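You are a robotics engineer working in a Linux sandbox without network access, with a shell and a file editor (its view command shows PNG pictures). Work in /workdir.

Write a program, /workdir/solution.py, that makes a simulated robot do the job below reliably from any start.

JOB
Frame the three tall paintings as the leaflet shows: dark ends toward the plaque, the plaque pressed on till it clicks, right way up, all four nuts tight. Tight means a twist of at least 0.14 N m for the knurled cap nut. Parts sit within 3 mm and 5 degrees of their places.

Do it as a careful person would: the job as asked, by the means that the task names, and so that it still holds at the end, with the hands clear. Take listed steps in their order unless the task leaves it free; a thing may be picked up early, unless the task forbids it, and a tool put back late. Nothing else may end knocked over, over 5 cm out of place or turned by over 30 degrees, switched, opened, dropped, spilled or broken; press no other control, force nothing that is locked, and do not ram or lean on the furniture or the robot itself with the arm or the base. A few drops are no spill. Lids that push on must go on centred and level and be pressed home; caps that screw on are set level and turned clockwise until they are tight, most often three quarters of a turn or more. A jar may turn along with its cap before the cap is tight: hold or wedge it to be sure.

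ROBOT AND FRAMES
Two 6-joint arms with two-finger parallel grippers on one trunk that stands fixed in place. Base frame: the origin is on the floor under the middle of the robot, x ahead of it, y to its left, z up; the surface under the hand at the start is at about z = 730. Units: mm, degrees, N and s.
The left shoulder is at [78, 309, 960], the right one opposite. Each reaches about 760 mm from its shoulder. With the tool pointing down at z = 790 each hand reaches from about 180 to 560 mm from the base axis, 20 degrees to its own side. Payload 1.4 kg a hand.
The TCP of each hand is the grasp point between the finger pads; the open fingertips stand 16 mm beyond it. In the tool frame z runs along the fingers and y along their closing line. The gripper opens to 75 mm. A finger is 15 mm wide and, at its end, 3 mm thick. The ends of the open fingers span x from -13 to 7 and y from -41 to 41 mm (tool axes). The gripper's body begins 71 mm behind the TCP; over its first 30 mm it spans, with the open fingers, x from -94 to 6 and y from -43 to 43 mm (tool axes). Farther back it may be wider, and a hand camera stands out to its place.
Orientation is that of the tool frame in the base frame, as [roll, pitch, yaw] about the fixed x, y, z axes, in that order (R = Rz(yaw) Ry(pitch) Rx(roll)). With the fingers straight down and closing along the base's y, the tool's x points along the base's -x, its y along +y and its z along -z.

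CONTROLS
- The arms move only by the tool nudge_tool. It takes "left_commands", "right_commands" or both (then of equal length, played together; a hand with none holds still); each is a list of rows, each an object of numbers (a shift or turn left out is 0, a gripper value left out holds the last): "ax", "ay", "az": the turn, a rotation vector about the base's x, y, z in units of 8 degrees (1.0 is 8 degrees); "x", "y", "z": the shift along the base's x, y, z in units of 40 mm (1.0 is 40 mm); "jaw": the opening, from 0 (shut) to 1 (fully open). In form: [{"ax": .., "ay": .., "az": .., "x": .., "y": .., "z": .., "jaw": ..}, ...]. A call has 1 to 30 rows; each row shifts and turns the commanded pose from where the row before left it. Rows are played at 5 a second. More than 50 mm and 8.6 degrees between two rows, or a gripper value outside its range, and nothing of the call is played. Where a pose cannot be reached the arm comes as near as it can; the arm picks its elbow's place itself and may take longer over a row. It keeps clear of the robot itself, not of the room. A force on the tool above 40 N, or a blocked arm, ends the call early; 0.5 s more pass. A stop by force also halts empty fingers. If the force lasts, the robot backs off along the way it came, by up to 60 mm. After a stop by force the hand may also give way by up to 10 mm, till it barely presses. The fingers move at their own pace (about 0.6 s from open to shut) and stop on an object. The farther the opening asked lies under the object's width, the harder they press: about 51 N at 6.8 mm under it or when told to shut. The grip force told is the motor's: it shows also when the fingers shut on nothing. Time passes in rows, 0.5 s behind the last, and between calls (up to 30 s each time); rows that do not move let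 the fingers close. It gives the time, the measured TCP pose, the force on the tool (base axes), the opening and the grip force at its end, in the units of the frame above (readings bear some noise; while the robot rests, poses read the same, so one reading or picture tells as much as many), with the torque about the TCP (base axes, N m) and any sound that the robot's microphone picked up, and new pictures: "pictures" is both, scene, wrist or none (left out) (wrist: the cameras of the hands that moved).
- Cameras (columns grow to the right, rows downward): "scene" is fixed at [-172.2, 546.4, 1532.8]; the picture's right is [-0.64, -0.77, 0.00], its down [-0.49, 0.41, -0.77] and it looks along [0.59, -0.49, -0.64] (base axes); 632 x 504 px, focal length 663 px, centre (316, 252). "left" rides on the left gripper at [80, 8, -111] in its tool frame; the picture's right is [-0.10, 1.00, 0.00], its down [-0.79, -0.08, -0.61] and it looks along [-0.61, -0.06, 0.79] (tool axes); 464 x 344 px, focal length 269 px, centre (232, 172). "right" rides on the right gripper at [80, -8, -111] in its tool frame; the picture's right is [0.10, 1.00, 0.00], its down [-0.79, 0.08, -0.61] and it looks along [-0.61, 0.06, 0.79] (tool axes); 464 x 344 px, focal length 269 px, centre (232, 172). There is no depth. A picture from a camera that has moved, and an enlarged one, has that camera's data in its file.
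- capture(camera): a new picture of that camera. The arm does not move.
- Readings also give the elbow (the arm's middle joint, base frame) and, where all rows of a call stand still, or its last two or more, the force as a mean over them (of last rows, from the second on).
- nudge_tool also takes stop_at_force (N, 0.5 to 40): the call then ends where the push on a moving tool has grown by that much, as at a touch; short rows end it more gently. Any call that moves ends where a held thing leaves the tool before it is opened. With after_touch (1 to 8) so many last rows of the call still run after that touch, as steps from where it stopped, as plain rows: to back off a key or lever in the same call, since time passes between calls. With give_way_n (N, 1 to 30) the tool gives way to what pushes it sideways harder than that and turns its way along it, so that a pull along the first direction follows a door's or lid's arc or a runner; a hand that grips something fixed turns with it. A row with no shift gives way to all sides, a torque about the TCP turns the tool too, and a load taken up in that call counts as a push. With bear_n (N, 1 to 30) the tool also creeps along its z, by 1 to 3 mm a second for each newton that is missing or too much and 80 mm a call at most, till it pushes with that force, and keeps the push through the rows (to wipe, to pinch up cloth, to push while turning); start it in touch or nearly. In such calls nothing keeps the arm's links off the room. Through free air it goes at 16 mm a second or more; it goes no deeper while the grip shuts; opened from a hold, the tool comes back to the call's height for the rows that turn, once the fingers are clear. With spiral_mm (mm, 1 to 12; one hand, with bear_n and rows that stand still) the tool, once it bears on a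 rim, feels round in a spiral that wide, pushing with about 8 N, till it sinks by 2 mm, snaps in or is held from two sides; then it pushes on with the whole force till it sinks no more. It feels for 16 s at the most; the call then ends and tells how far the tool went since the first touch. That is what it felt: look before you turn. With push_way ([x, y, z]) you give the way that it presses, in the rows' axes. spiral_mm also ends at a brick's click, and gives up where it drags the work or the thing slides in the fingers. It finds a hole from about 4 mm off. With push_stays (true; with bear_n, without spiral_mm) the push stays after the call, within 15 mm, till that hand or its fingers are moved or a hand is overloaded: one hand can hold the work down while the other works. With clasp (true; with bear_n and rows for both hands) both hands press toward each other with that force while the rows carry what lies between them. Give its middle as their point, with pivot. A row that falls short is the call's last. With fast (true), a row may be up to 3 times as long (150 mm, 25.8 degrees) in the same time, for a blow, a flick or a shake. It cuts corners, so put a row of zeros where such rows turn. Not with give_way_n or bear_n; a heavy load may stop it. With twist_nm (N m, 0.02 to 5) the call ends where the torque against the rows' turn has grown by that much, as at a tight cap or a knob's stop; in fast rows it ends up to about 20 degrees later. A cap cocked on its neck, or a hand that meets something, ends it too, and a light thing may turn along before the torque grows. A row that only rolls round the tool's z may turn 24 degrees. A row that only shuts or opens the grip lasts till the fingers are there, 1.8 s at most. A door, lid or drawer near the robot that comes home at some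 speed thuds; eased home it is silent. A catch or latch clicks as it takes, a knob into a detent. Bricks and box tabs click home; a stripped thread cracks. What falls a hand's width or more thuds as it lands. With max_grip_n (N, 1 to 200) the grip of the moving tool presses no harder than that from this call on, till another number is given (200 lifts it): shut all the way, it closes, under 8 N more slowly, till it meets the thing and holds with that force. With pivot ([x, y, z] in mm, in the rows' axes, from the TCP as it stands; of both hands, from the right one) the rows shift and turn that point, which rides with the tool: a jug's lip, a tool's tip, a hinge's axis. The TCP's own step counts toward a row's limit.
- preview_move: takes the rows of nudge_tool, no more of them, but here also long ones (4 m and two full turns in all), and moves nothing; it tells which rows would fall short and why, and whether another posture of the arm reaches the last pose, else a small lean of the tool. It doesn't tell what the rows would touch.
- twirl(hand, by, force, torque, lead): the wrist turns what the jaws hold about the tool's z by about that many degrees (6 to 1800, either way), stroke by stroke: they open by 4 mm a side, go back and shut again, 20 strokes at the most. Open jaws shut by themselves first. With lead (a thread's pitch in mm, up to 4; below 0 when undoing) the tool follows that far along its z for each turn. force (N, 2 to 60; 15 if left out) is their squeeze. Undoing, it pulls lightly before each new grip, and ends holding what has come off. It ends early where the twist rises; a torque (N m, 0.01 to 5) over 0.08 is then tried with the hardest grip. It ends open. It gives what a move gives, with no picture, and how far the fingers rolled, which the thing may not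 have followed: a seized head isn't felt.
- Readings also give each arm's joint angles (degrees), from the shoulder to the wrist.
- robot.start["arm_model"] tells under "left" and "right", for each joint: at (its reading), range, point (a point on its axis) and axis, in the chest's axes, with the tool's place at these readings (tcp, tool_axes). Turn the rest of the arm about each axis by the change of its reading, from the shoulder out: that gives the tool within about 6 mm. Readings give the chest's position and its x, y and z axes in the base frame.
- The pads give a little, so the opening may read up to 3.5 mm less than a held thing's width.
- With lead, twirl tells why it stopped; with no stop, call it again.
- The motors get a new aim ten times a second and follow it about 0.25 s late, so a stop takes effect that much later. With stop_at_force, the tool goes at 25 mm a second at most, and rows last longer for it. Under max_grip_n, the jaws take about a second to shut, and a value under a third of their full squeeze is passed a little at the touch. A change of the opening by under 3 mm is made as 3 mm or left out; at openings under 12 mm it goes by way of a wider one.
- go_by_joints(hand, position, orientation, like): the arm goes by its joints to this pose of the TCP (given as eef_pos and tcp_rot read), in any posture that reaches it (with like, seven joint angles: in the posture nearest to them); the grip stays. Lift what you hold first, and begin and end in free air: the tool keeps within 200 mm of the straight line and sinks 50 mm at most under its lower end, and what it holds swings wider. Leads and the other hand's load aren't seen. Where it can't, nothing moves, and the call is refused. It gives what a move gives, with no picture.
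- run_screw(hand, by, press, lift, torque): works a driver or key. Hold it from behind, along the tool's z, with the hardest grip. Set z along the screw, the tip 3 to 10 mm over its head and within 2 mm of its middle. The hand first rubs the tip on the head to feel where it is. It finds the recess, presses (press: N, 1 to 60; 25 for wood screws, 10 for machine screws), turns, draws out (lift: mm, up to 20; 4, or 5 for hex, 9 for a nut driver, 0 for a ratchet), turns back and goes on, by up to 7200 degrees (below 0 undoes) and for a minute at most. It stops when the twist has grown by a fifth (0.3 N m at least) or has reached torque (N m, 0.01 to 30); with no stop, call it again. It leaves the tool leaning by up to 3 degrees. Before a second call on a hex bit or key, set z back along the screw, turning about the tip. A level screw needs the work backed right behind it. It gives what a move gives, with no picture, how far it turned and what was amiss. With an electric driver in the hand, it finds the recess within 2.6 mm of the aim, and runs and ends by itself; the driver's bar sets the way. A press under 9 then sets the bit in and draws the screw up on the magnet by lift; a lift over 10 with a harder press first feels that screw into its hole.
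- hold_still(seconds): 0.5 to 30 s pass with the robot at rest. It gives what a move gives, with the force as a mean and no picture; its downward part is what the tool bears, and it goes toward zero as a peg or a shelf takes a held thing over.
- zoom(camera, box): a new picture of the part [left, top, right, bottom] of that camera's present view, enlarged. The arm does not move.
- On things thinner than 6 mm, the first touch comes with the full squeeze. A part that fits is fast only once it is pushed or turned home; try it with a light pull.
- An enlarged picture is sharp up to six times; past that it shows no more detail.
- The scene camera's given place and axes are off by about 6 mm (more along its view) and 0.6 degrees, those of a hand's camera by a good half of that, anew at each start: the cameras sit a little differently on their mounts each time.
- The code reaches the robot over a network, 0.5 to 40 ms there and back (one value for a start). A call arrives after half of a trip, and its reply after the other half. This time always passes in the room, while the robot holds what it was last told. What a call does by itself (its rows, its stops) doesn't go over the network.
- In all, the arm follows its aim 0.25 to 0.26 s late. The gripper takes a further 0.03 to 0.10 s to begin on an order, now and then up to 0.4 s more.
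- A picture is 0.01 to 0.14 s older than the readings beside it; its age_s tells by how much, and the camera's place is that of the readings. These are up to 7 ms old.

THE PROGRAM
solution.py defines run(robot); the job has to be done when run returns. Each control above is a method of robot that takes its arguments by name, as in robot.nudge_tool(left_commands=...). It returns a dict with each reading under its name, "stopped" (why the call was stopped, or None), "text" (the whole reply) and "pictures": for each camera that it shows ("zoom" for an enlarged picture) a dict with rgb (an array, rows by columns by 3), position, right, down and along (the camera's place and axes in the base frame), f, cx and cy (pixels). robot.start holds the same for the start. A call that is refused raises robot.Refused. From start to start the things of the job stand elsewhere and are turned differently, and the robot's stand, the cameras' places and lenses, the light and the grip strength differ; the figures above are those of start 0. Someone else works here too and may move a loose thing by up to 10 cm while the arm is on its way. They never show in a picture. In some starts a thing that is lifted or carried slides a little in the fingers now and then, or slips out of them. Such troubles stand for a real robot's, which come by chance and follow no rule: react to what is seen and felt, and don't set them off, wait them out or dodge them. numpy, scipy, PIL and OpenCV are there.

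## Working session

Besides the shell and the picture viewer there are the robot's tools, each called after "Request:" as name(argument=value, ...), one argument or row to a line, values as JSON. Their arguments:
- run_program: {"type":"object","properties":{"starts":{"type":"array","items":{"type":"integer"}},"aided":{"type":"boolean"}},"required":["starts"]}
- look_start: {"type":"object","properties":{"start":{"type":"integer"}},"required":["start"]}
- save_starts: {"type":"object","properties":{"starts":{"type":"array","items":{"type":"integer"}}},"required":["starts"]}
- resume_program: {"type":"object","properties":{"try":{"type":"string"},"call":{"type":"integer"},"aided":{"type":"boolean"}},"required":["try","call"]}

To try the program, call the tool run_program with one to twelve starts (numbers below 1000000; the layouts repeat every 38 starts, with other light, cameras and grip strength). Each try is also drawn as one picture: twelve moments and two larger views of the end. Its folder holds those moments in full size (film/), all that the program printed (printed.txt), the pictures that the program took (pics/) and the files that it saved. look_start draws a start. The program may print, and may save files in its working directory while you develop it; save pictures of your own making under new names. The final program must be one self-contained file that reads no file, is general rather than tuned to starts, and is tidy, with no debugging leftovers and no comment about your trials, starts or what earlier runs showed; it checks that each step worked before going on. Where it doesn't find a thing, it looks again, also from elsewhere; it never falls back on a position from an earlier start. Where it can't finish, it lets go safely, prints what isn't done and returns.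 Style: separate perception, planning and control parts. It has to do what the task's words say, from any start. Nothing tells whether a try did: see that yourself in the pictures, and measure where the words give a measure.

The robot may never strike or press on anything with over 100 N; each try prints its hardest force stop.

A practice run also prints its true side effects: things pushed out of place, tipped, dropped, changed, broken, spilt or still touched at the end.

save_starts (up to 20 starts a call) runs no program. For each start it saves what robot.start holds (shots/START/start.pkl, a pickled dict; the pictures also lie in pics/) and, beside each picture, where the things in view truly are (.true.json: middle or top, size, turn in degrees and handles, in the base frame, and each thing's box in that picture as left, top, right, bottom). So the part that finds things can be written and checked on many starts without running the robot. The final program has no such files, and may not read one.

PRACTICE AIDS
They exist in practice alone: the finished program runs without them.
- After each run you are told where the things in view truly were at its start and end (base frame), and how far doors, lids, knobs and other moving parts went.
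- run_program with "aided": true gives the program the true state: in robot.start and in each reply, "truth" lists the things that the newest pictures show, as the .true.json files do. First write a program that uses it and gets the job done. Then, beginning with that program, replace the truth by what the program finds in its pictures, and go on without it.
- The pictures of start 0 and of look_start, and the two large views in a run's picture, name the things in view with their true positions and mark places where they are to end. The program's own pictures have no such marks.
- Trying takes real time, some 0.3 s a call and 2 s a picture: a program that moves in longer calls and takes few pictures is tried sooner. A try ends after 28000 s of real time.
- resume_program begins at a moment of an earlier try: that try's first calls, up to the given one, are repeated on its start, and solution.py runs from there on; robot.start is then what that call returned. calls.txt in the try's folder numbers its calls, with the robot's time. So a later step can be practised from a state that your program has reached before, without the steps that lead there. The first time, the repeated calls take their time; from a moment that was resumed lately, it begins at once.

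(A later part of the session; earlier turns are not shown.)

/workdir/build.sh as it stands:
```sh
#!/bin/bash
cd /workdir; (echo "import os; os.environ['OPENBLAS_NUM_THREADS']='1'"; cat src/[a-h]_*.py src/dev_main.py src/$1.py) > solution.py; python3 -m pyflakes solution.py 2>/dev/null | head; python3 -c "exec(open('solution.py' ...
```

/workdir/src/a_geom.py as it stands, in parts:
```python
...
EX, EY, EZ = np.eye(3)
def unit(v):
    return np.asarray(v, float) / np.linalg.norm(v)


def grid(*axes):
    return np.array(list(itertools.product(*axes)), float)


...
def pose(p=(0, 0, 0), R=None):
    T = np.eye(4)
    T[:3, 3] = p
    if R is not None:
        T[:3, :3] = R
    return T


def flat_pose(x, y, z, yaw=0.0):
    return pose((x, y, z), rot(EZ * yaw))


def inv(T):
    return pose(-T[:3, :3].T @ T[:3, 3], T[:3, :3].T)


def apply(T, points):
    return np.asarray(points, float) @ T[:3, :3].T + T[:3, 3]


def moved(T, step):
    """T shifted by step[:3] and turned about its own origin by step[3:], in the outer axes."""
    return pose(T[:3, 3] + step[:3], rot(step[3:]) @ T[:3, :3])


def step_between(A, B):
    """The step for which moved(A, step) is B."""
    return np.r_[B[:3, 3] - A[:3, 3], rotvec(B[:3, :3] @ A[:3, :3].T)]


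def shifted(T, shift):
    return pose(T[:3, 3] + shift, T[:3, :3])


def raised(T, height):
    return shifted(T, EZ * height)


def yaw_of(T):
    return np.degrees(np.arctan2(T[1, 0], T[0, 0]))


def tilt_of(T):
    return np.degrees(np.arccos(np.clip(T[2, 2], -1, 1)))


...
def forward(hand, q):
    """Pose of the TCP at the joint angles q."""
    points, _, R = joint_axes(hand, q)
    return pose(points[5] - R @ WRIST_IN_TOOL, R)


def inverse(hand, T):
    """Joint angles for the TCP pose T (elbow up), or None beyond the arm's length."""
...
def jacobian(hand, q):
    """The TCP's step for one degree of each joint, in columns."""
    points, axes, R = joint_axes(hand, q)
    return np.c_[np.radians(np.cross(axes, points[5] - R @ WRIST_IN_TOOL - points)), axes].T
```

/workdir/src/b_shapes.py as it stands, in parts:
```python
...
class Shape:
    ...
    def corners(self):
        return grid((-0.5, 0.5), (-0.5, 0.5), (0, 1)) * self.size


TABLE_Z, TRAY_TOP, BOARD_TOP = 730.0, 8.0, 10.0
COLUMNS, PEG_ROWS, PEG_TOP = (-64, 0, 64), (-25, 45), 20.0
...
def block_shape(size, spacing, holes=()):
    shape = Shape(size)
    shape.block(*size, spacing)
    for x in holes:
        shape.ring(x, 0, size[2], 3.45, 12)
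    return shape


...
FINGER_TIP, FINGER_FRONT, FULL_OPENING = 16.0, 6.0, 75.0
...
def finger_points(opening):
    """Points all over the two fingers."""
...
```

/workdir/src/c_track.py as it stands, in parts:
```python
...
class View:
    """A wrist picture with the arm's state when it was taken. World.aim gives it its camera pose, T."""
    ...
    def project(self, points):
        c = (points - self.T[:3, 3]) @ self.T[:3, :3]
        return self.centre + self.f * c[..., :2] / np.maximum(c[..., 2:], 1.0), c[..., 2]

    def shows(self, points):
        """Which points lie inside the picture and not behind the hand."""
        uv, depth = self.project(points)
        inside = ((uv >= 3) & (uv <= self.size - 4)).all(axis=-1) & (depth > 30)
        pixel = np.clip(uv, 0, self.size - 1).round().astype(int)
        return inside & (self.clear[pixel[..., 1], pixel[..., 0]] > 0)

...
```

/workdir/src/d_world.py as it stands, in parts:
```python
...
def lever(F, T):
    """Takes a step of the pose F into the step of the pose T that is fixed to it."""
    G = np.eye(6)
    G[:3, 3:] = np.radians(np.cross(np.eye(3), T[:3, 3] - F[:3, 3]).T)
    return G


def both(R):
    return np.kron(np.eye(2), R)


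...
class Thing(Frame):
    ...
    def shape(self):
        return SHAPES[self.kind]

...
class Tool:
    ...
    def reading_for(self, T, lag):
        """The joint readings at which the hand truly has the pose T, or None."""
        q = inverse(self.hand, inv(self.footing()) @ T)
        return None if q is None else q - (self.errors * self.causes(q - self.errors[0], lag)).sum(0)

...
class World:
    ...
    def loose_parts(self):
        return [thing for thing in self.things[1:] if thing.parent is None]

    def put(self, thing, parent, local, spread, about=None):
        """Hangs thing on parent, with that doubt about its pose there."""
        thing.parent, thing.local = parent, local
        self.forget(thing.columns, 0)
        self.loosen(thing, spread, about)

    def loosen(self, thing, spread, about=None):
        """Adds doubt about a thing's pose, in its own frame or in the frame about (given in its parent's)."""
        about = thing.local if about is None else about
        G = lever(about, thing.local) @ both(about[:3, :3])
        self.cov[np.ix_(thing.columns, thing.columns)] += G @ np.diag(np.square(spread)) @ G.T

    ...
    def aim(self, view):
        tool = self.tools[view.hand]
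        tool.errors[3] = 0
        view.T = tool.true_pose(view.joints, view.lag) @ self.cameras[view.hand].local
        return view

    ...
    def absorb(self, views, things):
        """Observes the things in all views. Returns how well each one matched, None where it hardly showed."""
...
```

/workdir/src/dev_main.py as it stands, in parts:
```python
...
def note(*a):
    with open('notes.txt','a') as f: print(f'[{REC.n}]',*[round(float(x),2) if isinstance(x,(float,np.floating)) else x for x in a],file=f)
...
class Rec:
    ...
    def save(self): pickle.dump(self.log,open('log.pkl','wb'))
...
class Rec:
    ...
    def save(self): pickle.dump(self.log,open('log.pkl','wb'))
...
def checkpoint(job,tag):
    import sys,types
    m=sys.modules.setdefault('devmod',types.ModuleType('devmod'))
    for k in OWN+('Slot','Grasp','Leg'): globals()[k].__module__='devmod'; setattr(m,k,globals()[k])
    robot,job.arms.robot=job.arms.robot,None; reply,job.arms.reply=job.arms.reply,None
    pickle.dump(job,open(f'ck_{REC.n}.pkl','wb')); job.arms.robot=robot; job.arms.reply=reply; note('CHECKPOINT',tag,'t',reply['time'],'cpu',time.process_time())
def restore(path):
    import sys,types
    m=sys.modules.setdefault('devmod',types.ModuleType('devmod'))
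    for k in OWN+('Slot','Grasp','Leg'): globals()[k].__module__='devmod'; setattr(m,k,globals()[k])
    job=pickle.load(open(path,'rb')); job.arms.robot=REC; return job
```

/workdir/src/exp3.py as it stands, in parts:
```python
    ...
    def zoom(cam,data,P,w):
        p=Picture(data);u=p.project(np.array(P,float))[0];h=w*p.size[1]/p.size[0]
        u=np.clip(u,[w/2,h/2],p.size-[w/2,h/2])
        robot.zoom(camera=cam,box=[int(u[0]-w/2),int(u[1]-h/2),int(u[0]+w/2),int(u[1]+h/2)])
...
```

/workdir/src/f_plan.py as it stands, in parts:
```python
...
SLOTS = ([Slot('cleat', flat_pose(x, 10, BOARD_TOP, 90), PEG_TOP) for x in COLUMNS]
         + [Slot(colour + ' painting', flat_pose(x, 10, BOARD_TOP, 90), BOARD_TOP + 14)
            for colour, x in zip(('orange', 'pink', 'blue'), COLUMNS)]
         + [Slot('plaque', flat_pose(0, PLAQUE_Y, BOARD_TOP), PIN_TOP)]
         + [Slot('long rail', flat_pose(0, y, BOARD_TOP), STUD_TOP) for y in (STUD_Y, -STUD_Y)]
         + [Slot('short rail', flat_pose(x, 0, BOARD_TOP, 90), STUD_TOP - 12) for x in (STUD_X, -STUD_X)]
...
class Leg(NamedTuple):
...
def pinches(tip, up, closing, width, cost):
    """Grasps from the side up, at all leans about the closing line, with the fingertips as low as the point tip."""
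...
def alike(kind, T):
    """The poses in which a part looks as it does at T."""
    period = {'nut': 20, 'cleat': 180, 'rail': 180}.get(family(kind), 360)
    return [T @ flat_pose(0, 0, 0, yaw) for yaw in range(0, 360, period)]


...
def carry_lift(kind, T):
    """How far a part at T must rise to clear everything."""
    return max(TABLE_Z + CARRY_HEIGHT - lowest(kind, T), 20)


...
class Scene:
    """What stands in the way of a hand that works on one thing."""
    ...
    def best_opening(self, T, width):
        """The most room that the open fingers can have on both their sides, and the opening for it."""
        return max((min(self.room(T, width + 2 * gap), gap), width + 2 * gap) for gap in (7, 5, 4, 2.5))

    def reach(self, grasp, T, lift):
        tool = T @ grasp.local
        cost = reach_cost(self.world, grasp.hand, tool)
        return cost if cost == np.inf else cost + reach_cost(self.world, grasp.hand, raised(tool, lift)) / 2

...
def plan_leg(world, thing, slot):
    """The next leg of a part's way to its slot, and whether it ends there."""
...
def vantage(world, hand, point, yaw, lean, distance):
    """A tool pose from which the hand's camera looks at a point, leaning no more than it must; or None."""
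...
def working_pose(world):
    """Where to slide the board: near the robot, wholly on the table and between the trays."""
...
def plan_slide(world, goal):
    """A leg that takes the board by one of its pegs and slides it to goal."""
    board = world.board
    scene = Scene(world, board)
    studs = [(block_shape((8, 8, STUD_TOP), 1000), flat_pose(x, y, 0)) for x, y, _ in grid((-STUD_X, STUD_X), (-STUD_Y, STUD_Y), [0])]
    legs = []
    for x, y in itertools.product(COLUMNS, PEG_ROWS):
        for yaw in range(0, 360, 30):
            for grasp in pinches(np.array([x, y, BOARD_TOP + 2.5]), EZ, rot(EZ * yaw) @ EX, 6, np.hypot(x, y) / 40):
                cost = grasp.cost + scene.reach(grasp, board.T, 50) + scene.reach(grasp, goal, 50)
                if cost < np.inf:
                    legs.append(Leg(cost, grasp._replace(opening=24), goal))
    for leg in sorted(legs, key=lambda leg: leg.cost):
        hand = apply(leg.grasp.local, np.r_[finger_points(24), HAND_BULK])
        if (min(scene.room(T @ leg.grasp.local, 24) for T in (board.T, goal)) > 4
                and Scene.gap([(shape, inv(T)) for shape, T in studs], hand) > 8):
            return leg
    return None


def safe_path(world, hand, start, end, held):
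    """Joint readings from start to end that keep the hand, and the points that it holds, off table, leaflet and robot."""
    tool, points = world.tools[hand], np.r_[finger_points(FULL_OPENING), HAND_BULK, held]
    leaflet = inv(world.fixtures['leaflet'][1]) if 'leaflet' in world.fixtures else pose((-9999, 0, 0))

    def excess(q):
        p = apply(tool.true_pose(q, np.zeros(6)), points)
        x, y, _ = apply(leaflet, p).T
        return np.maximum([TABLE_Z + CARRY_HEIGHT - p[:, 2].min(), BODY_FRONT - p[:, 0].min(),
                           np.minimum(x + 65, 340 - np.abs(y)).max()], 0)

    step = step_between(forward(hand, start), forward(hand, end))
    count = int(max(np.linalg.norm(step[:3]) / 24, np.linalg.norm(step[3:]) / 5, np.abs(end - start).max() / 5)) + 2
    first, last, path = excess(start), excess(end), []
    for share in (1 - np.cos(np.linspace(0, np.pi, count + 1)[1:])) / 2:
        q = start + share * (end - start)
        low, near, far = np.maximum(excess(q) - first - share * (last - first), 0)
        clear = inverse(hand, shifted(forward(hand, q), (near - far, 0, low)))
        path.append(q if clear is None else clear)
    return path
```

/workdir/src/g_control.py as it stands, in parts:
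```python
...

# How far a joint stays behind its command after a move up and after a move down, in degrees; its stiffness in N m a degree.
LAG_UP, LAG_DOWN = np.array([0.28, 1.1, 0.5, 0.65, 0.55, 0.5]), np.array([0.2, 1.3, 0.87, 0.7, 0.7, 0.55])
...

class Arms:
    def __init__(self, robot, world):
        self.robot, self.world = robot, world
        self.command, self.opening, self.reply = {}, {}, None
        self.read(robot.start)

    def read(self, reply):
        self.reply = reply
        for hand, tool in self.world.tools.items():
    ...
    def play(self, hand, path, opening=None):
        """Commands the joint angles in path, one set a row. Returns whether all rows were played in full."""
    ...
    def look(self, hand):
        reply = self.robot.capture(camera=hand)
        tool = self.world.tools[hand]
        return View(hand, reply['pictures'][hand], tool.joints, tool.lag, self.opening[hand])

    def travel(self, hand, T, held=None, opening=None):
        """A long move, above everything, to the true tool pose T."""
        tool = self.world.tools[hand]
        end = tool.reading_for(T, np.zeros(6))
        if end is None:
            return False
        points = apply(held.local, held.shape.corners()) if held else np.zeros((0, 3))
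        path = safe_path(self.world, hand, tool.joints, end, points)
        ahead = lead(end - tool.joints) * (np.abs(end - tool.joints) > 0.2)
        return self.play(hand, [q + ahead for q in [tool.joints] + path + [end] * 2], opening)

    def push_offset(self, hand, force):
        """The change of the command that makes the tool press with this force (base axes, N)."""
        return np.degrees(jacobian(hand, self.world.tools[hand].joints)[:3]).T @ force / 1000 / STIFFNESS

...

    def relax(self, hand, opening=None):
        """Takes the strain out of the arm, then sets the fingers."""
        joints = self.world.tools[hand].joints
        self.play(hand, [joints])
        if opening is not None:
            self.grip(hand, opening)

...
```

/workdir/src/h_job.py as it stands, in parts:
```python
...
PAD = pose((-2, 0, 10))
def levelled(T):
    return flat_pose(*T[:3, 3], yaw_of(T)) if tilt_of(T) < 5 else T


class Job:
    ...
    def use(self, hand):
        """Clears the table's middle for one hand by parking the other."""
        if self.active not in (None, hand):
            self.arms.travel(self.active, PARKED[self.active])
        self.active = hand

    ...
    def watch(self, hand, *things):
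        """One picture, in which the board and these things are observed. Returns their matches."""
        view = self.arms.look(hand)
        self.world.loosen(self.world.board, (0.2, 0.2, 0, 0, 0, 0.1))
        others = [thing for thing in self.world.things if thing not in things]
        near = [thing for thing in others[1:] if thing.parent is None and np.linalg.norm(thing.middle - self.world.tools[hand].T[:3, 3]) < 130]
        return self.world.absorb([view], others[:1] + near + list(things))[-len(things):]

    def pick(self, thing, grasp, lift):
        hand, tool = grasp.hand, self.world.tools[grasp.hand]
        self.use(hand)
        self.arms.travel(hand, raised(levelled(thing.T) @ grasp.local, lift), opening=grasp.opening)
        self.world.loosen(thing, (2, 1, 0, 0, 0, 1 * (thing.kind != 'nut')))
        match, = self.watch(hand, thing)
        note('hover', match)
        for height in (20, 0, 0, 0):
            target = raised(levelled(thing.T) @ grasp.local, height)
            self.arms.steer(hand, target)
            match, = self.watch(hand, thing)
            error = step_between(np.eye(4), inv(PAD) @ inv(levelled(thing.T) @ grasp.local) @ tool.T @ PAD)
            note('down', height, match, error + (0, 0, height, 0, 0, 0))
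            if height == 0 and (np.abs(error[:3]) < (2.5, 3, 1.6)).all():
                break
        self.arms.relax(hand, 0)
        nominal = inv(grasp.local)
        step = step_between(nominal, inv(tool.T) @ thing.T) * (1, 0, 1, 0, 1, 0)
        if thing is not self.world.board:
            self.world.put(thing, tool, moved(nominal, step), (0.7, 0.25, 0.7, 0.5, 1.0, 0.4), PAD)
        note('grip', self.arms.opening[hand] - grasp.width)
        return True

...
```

```bash
cd /workdir && python3 - <<'E'
p='/workdir/src/g_control.py';s=open(p).read()
a=s.index('# How far a joint stays');b=s.index('class Arms')
s=s[:a]+'''# Per joint, in degrees, for moves up and down: how far it stays behind its command, and the least one-row kick that moves it.
LAG_UP, LAG_DOWN = np.array([0.22, 1.15, 0.55, 0.7, 0.6, 0.52]), np.array([0.22, 1.4, 0.9, 0.74, 0.6, 0.52])
KICK_UP, KICK_DOWN = np.array([0.22, 2.15, 0.9, 0.98, 0.95, 0.76]), np.array([0.22, 2.6, 1.8, 1.1, 0.95, 0.83])
KICK_YIELD = np.array([1, 0.6, 0.42, 0.4, 0.34, 0.36])
SCATTER = np.array([0.08, 0.12, 0.25, 0.12, 0.06, 0.07])
STIFFNESS = np.radians([80, 80, 80, 40, 10, 10])
SHAKE = np.array([(0, 0, 0, a, b, c) for a, b, c in ((1, 1, 0), (-1, 0, 1), (0, -1, -1), (-1, 1, 0), (1, 0, -1), (0, -1, 1))]) * (0, 0, 0, 1.7, 1.6, 1.2)
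ROW_UNITS = np.array([40, 40, 40, 8, 8, 8])


def lead(move):
    return np.where(move > 0, LAG_UP, -LAG_DOWN)


def gauge(T, at, tolerances, slant=(0, 0)):
    """Measures a step of the tool pose T in tolerances of the pose at; steps along the slant count as upright ones."""
    shear = np.eye(6)
    shear[:2, 2] = -np.asarray(slant)
    return np.diag(1 / np.asarray(tolerances, float)) @ both(at[:3, :3].T) @ shear @ lever(T, at)


'''+s[b:]
a=s.index('    def push_offset');b=s.index('    def relax')
s=s[:a]+'''    def glide(self, hand, T, pace=10.0):
        """A straight move to the true tool pose T, good to a few millimetres."""
        tool = self.world.tools[hand]
        end = tool.reading_for(T, np.zeros(6))
        if end is None:
            return False
        start, ahead = forward(hand, tool.joints), lead(end - tool.joints) * (np.abs(end - tool.joints) > 0.2)
        step = step_between(start, forward(hand, end))
        count = int(max(np.linalg.norm(step[:3]) / pace, np.linalg.norm(step[3:]) / 5)) + 1
        path = [inverse(hand, moved(start, step * k / count)) for k in range(count)] + [end] * 2
        return self.play(hand, [q + ahead for q in path if q is not None] + [end])

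    def miss(self, hand, T, measure):
        return measure @ step_between(self.world.tools[hand].T, T)

    def steer(self, hand, T, measure, extra=0.0):
        """One small move towards T with those joints that are worth their scatter. Returns what each was to move."""
        q, miss = self.world.tools[hand].joints, self.miss(hand, T, measure)
        J, options = measure @ jacobian(hand, q), []
        for used in grid(*[(0, 1)] * 6)[1:]:
            move = np.linalg.solve((J * used).T @ (J * used) + 0.02 * np.eye(6), (J * used).T @ miss)
            options.append((np.sum((J @ move - miss) ** 2) + 0.7 * np.sum((J * used * SCATTER) ** 2), move))
        move = min(options, key=lambda option: option[0])[1]
        kicked = (np.abs(move) < 0.6) & (np.arange(6) > 0)
        kick = np.sign(move) * (np.where(move > 0, KICK_UP, KICK_DOWN) + extra + np.abs(move) / KICK_YIELD)
        ahead, count = lead(move) * (move != 0) * ~kicked, int(np.abs(move).max() / 1.5) + 1
        path = [q + ahead + move * ~kicked * min(k / count, 1) for k in range(count + 3)]
        path[count // 2 + 1] = np.where(kicked, q + kick, path[count // 2 + 1])
        self.play(hand, path + [q + move + ahead * np.eye(6)[0]])
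        return move

    def servo(self, hand, T, measure, tries=8):
        """Steers until the readings put the tool within the tolerances of T. Returns whether they do."""
        tool, extra = self.world.tools[hand], np.zeros(6)
        for _ in range(tries):
            if np.linalg.norm(self.miss(hand, T, measure)) < 1:
                return True
            before = tool.joints
            move = self.steer(hand, T, measure, extra)
            extra += 0.3 * np.clip((move - tool.joints + before) * np.sign(move) / 0.25, -1, 1)
        return np.linalg.norm(self.miss(hand, T, measure)) < 1

    def slant(self, hand, at):
        """The sideways shift of the pose at for each millimetre that the shoulder alone lifts it."""
        tool = self.world.tools[hand]
        way = (lever(tool.T, at) @ jacobian(hand, tool.joints))[:3, 1]
        return way[:2] / way[2]

    def press(self, hand, drop, force, at, shake=False):
        """Lowers the tool from the shoulder by drop, then bears down with force at the pose at."""
        tool = self.world.tools[hand]
        q, sink = tool.joints, -(lever(tool.T, at) @ jacobian(hand, tool.joints))[2]
        down = q + np.eye(6)[1] * (LAG_UP[1] + drop / sink[1])
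        strain = np.degrees(sink) * force / 1000 / STIFFNESS
        count = int(force / 3) + 1
        path = [down] * 2 * (drop > 0) + [down + strain * (k + 1) / count for k in range(count)]
        return self.play(hand, path + list(path[-1] + SHAKE) * shake + [path[-1]] * 2)

'''+s[b:]
s=s.replace('''    def travel(self''','''    def close_up(self, hand, view, points):
        """An enlarged picture of some points of the present view, or None where they aren't in it."""
        uv = view.project(points)[0]
        half = max(np.ptp(uv, axis=0).max() * 0.6, 30)
        middle = np.clip(uv.mean(0), half, view.size - half)
        if half > 160 or not view.shows(points).any():
            return None
        picture = self.robot.zoom(camera=hand, box=np.r_[middle - half, middle + half].astype(int).tolist())['pictures']['zoom']
        return self.world.aim(View(hand, picture, view.joints, view.lag, self.opening[hand]))

    def travel(self''')
open(p,'w').write(s)

p='/workdir/src/f_plan.py';s=open(p).read()
s=s.replace("flat_pose(x, 10, BOARD_TOP, 90), BOARD_TOP + 14)","flat_pose(x, 10, BOARD_TOP + 7, 90), BOARD_TOP + 14)")
a=s.index("    for x, y in itertools.product(COLUMNS, PEG_ROWS):\n        for yaw");b=s.index("    for leg in sorted(legs")
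s=s[:a]+'''    for x, y, side in itertools.product((-32, 32), PEG_ROWS, (-1, 1)):
        for grasp in pinches(np.array([x, y, BOARD_TOP + 2.5]), EZ, side * EX, 70, 0):
            cost = grasp.cost + scene.reach(grasp, board.T, 50) + scene.reach(grasp, goal, 50)
            if cost < np.inf:
                legs.append(Leg(cost, grasp._replace(opening=FULL_OPENING), goal))
'''+s[b:]
s=s.replace("finger_points(24)","finger_points(FULL_OPENING)").replace("leg.grasp.local, 24)","leg.grasp.local, FULL_OPENING)").replace("takes the board by one of its pegs","takes the board by two of its pegs")
open(p,'w').write(s)

p='/workdir/src/h_job.py';s=open(p).read()
a=s.index('    def pick(self');
s=s[:a]+'''    def pad_gauge(self, T, tolerances):
        """Tolerances at the fingertips of the tool pose T: along the pads, across them, in height, and for the turn."""
        across = unit(T[:3, 1] * (1, 1, 0))
        return gauge(T, pose(apply(T, PAD[:3, 3]), np.c_[np.cross(across, EZ), across, EZ]), (*tolerances, 3, 3, 2))

    def pick(self, thing, grasp, lift):
        hand, tool = grasp.hand, self.world.tools[grasp.hand]
        self.use(hand)
        self.arms.travel(hand, raised(levelled(thing.T) @ grasp.local, lift), opening=grasp.opening)
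        self.world.loosen(thing, (2, 1, 0, 0, 0, 1 * (thing.kind != 'nut')))
        note('hover', *self.watch(hand, thing))
        gap = (grasp.opening - grasp.width) / 2
        self.arms.glide(hand, raised(levelled(thing.T) @ grasp.local, 21))
        for height, tolerances in ((16, (4, gap / 3, 3)), (0, (1.5 if thing.kind == 'nut' else 3, max(gap / 2, 1.5), 1.5))):
            match, = self.watch(hand, thing)
            T = raised(levelled(thing.T) @ grasp.local, height)
            ok = self.arms.servo(hand, T, self.pad_gauge(T, tolerances))
            note('down', height, match, ok)
        self.watch(hand, thing)
        self.arms.relax(hand, 0)
        nominal = inv(grasp.local)
        step = step_between(nominal, inv(tool.T) @ thing.T) * (1, 0, 1, 0, 1, 0)
        if thing is not self.world.board:
            self.world.put(thing, tool, moved(nominal, step), (0.7, 0.25, 0.7, 0.5, 1.0, 0.4), PAD)
        note('grip', self.arms.opening[hand] - grasp.width, step)
        return True

    def slide_board(self):
        world, board = self.world, self.world.board
        goal = working_pose(world)
        leg = plan_slide(world, goal)
        note('slide', board.T[:3, 3], yaw_of(board.T), goal[:3, 3], yaw_of(goal))
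        hand, tool = leg.grasp.hand, world.tools[leg.grasp.hand]
        self.pick(board, leg.grasp, 50)
        held = inv(tool.T) @ board.T
        for _ in range(2):
            self.arms.glide(hand, goal @ inv(held), pace=8)
        self.arms.relax(hand, FULL_OPENING)
        T = tool.T @ held
        world.put(board, None, flat_pose(*T[:2, 3], TABLE_Z, yaw_of(T)), (3, 3, 0.15, 0.05, 0.05, 3))
        note('slid', board.T[:3, 3], yaw_of(board.T))
        self.withdraw(hand, 55)
        note('seen', *self.watch(hand, board), board.T[:3, 3], yaw_of(board.T))

    def withdraw(self, hand, lift):
        """Lifts the hand straight up, with care over the first stretch."""
        T = self.world.tools[hand].T
        for height in (7, 15):
            self.arms.steer(hand, raised(T, height), self.pad_gauge(T, (1.5, 0.7, 3)))
        self.arms.glide(hand, raised(T, lift))

    def offset(self, thing, place):
        """A part's step from its place, in the place's axes."""
        return step_between(np.eye(4), inv(self.world.board.T @ place) @ thing.T)

    def insert(self, thing, slot, leg):
        world, arms, hand = self.world, self.arms, leg.grasp.hand
        tool = world.tools[hand]
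        place = min(alike(slot.kind, slot.local), key=lambda T: np.linalg.norm(step_between(world.board.T @ T, leg.goal)[3:]))
        entry, half = slot.entry - place[2, 3], thing.shape.size[0] / 2 - 9
        tolerances = np.array([0.6, 0.6, 1.6, 1.5, min(1.5, 70 / (half + 1)), min(5, 32 / (half + 1))])

        def at(height, shift=(0, 0)):
            return shifted(world.board.T @ place, (*shift, height))

        def see(tag):
            world.loosen(thing, (0.15, 0.05, 0.15, 0.1, 0.2, 0.1), PAD)
            note(tag, *self.watch(hand, world.board, thing), self.offset(thing, place) - (0, 0, entry, 0, 0, 0))

        def top_end():
            error = self.offset(thing, place)
            return error[2] + half * abs(np.radians(error[4]))

        arms.travel(hand, at(carry_lift(slot.kind, leg.goal)) @ inv(thing.local), thing)
        see('over')
        arms.glide(hand, at(entry + 12) @ inv(thing.local))
        see('near')
        for attempt in range(6):
            slant = arms.slant(hand, at(entry))
            for _ in range(4):
                goal = at(entry + 3.5, 3.5 * slant)
                T = goal @ inv(thing.local)
                measure = gauge(T, goal, tolerances, slant)
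                if _ and np.linalg.norm(arms.miss(hand, T, measure)) < 1.3:
                    break
                arms.servo(hand, T, measure)
                see('align')
            arms.press(hand, self.offset(thing, place)[2] - entry + 1.5, 3, at(entry), shake=True)
            see('land')
            if top_end() < entry - 2:
                break
        for _ in range(8):
            height = self.offset(thing, place)[2]
            if height < 2:
                break
            goal = at(max(height - 8, -1))
            arms.steer(hand, goal @ inv(thing.local), gauge(goal @ inv(thing.local), goal, tolerances * (1.5, 1.5, 1, 1, 1, 1.5)))
            if self.offset(thing, place)[2] > height - 2:
                arms.press(hand, 2, 4, thing.T, shake=True)
            note('sink', self.offset(thing, place))
        for force in (3,) if slot.kind != 'plaque' else (8, 14, 20, 26):
            arms.press(hand, 1, force, thing.T, shake=force < 5)
            see(f'home{force}')
        opening = Scene(world, thing).best_opening(tool.T, leg.grasp.width)[1]
        arms.relax(hand, opening)
        world.put(thing, world.board, inv(world.board.T) @ thing.T, (0.7, 0.7, 1, 1, 1, 1))
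        self.withdraw(hand, carry_lift(slot.kind, leg.goal))
        note('left', *self.watch(hand, thing), self.offset(thing, place))

    def fit(self, slot):
        world = self.world
        thing = min((thing for thing in world.loose_parts() if thing.kind == slot.kind), key=lambda t: tilt_of(t.T))
        leg, final = plan_leg(world, thing, slot)
        note('=====', slot.kind, leg.grasp.hand, final, leg.cost, leg.grasp.opening)
        lift, hand = carry_lift(thing.kind, thing.T), leg.grasp.hand
        self.pick(thing, leg.grasp, lift)
        self.arms.glide(hand, raised(world.tools[hand].T, lift))
        note('lifted', *self.watch(hand, thing), step_between(inv(leg.grasp.local), thing.local))
        self.insert(thing, slot, leg)
'''
open(p,'w').write(s)
E
ls runs/012_start12/ck*; cat > src/exp9.py <<'E'
def run(robot):
    global REC
    REC=Rec(robot,273)
    try:
        job=restore('/workdir/runs/012_start12/ck_273.pkl');W=job.world
        W.fixtures={k:(block_shape(sh.size,1000),T) for k,(sh,T) in W.fixtures.items()}
        p=[t for t in W.things if t.kind=='plaque'][0]
        if abs(yaw_of(p.T))>90:p.local=p.local@flat_pose(0,0,0,180)
        job.arms.travel('right',vantage(W,'right',p.middle,0,0,190),opening=75);v=job.arms.look('right');W.absorb([v],[p])
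        z=job.arms.close_up('right',v,apply(p.T,p.shape.corners()));pickle.dump((z.rgb,z.project(apply(p.T,grid((-30,30),(-8,8),[14])))[0]),open('plaque.pkl','wb'))
        for slot in SLOTS[6:11]:
            job.fit(slot); checkpoint(job,slot.kind)
        job.arms.travel(job.active,vantage(job.world,job.active,job.world.board.T[:3,3],-30,0,280)); job.arms.look(job.active)
    except Exception: note(traceback.format_exc())
    REC.save()
E
./build.sh exp9; tail -4 runs/012_start12/calls.txt | cut -c1-150
```

```text
runs/012_start12/ck_125.pkl
runs/012_start12/ck_165.pkl
runs/012_start12/ck_203.pkl
runs/012_start12/ck_241.pkl
runs/012_start12/ck_273.pkl
runs/012_start12/ck_41.pkl
runs/012_start12/ck_57.pkl
runs/012_start12/ck_95.pkl
272 334.4 s nudge_tool
273 334.5 s capture
274 336.8 s nudge_tool
275 336.9 s capture
```

Request:
resume_program(
  try="012_start12",
  call=273,
)

```text
start 12: the program ran to its end; ended at 412 s after 55 calls; force stops 0; side effects: fr plaque is still touched; picture: runs/014_start12/film.png
truly, at the start (base frame, mm): frame back board middle [449.0, -76.0, 752.0], turned -86.0 degrees; mounting cleat middle [352.0, -268.0, 745.0], turned -90.0 degrees; tall orange painting middle [500.0, -360.0, 746.0], turned -90.0 degrees; mounting cleat middle [352.0, -334.0, 745.0], turned -90.0 degrees; tall pink painting middle [500.0, -442.0, 746.0], turned -90.0 degrees; mounting cleat middle [352.0, -400.0, 745.0], turned -90.0 degrees; tall blue painting middle [500.0, -278.0, 746.0], turned -90.0 degrees; long frame rail middle [440.0, 317.0, 750.0], turned -3.0 degrees; short frame rail middle [434.0, 222.0, 750.0], turned -3.0 degrees; long frame rail middle [437.0, 269.0, 750.0], turned -3.0 degrees; short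 frame rail middle [432.0, 174.0, 750.0], turned -3.0 degrees; title plaque middle [352.0, -458.0, 745.0], turned 0.0 degrees; knurled cap nut middle [264.0, 120.0, 738.0], turned -90.0 degrees; knurled cap nut middle [394.0, 130.0, 746.0], turned -66.0 degrees; knurled cap nut middle [466.0, 82.0, 746.0], turned 172.0 degrees; knurled cap nut middle [509.0, 112.0, 746.0], turned -93.0 degrees
truly, at the end (base frame, mm): frame back board middle [393.0, -62.0, 752.0], turned -74.0 degrees; tall orange painting middle [384.0, 2.0, 755.0], turned -74.0 degrees; tall pink painting middle [402.0, -60.0, 755.0], turned -74.0 degrees; tall blue painting middle [419.0, -120.0, 755.0], turned -74.0 degrees; long frame rail middle [440.0, 317.0, 750.0], turned -3.0 degrees; short frame rail middle [434.0, 222.0, 750.0], turned -3.0 degrees; long frame rail middle [437.0, 269.0, 750.0], turned -3.0 degrees; short frame rail middle [432.0, 174.0, 750.0], turned -3.0 degrees; title plaque middle [331.0, -79.0, 763.0], turned -74.0 degrees; knurled cap nut middle [264.0, 120.0, 738.0], turned -90.0 degrees; knurled cap nut middle [394.0, 130.0, 746.0], turned -66.0 degrees; knurled cap nut middle [462.0, 88.0, 746.0], turned 166.0 degrees; knurled cap nut middle [509.0, 112.0, 746.0], turned -93.0 degrees; canvas board middle [430.0, -360.0, 734.0], turned -90.0 degrees; frame rail board middle [434.0, 212.0, 734.0], turned -93.0 degrees; frame leaflet middle [715.0, -118.0, 863.0], turned -89.0 degrees
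```

```bash
cd /workdir && d=$(ls -d runs/014*); echo $d; cut -c1-130 $d/notes.txt | tr -s ' '
```

```text
runs/014_start12
[276] !! zoom None ['3.78 times; it has an f, cx and cy of its own']
[276] ===== plaque right False 2.38 30.0
[278] hover 0.8
[281] down 16 0.8 True
[283] down 0 0.8 True
[286] grip -0.9 [ 1.2 0. 0.8 0. 0.5 -0. ]
[288] lifted 0.75 [ 1.1 0.1 1. -0. 0.4 0. ]
[290] over 0.74 0.69 [-1.7 -0.8 48.6 0.4 0.6 -0.7]
[292] near 0.72 0.6 [ 1.4 -5.6 10.4 -0.2 -0.2 -0.8]
[301] align 0.76 0.67 [ 0.4 0.1 4.1 1.9 -0. -0.4]
[310] align 0.73 0.65 [ 2. -1.6 0.4 0.7 -0.8 -0.2]
[319] align 0.71 0.7 [ 0.2 -0.7 1.4 1.8 -0.5 -0.5]
[328] align 0.74 0.75 [-0.2 1.8 5.9 1.9 -0. -0.2]
[328] Traceback (most recent call last):
 File "solution.py", line 1631, in run
 job.fit(slot); checkpoint(job,slot.kind)
 ~~~~~~~^^^^^^
 File "solution.py", line 1557, in fit
 self.insert(thing, slot, leg)
 ~~~~~~~~~~~^^^^^^^^^^^^^^^^^^
 File "solution.py", line 1526, in insert
 arms.press(hand, self.offset(thing, place)[2] - entry + 1.5, 3, at(entry), shake=True)
 ~~~~~~~~~~^^^^^^^^^^^^^^^^^^^^^^^^^^^^^^^^^^^^^^^^^^^^^^^^^^^^^^^^^^^^^^^^^^^^^^^^^^^^
 File "solution.py", line 1361, in press
 path = [down] * 2 * (drop > 0) + [down + strain * (k + 1) / count for k in range(count)]
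 ~~~~~~~~~~~^~~~~~~~~~~~
TypeError: can't multiply sequence by non-int of type 'numpy.bool'
```

```bash
cd /workdir; ls; wc -l src/*; cat build.sh
```

```text
an1.py
an10.py
an11.py
an12.py
an13.py
an14.py
an15.py
an16.py
an17.py
an18.py
an19.py
an2.py
an20.py
an21.py
an22.py
an23.py
an24.py
an25.py
an26.py
an27.py
an28.py
an3.py
an4.py
an5.py
an5b.py
an6.py
an7.py
an8.py
an9.py
build.sh
cal.pkl
dev.py
devp.py
fake.py
fits.pkl
fits2.pkl
fits3.pkl
kin0.py
lay.py
mont.py
pics
plot.py
runs
shots
solution.py
src
start0
truth.py
v
  146 src/a_geom.py
  197 src/b_shapes.py
  126 src/c_track.py
  211 src/d_world.py
   56 src/dev_fit.py
   62 src/dev_main.py
   17 src/dev_rec.py
  211 src/e_find.py
   46 src/exp2.py
   46 src/exp3.py
   43 src/exp4.py
   53 src/exp5.py
   33 src/exp6.py
   11 src/exp7.py
   14 src/exp8.py
   15 src/exp9.py
  318 src/f_plan.py
  162 src/g_control.py
  185 src/h_job.py
 1952 total
#!/bin/bash
cd /workdir; (echo "import os; os.environ['OPENBLAS_NUM_THREADS']='1'"; cat src/[a-h]_*.py src/dev_main.py src/$1.py) > solution.py; python3 -m pyflakes solution.py 2>/dev/null | head; python3 -c "exec(open('solution.py').read())"
```

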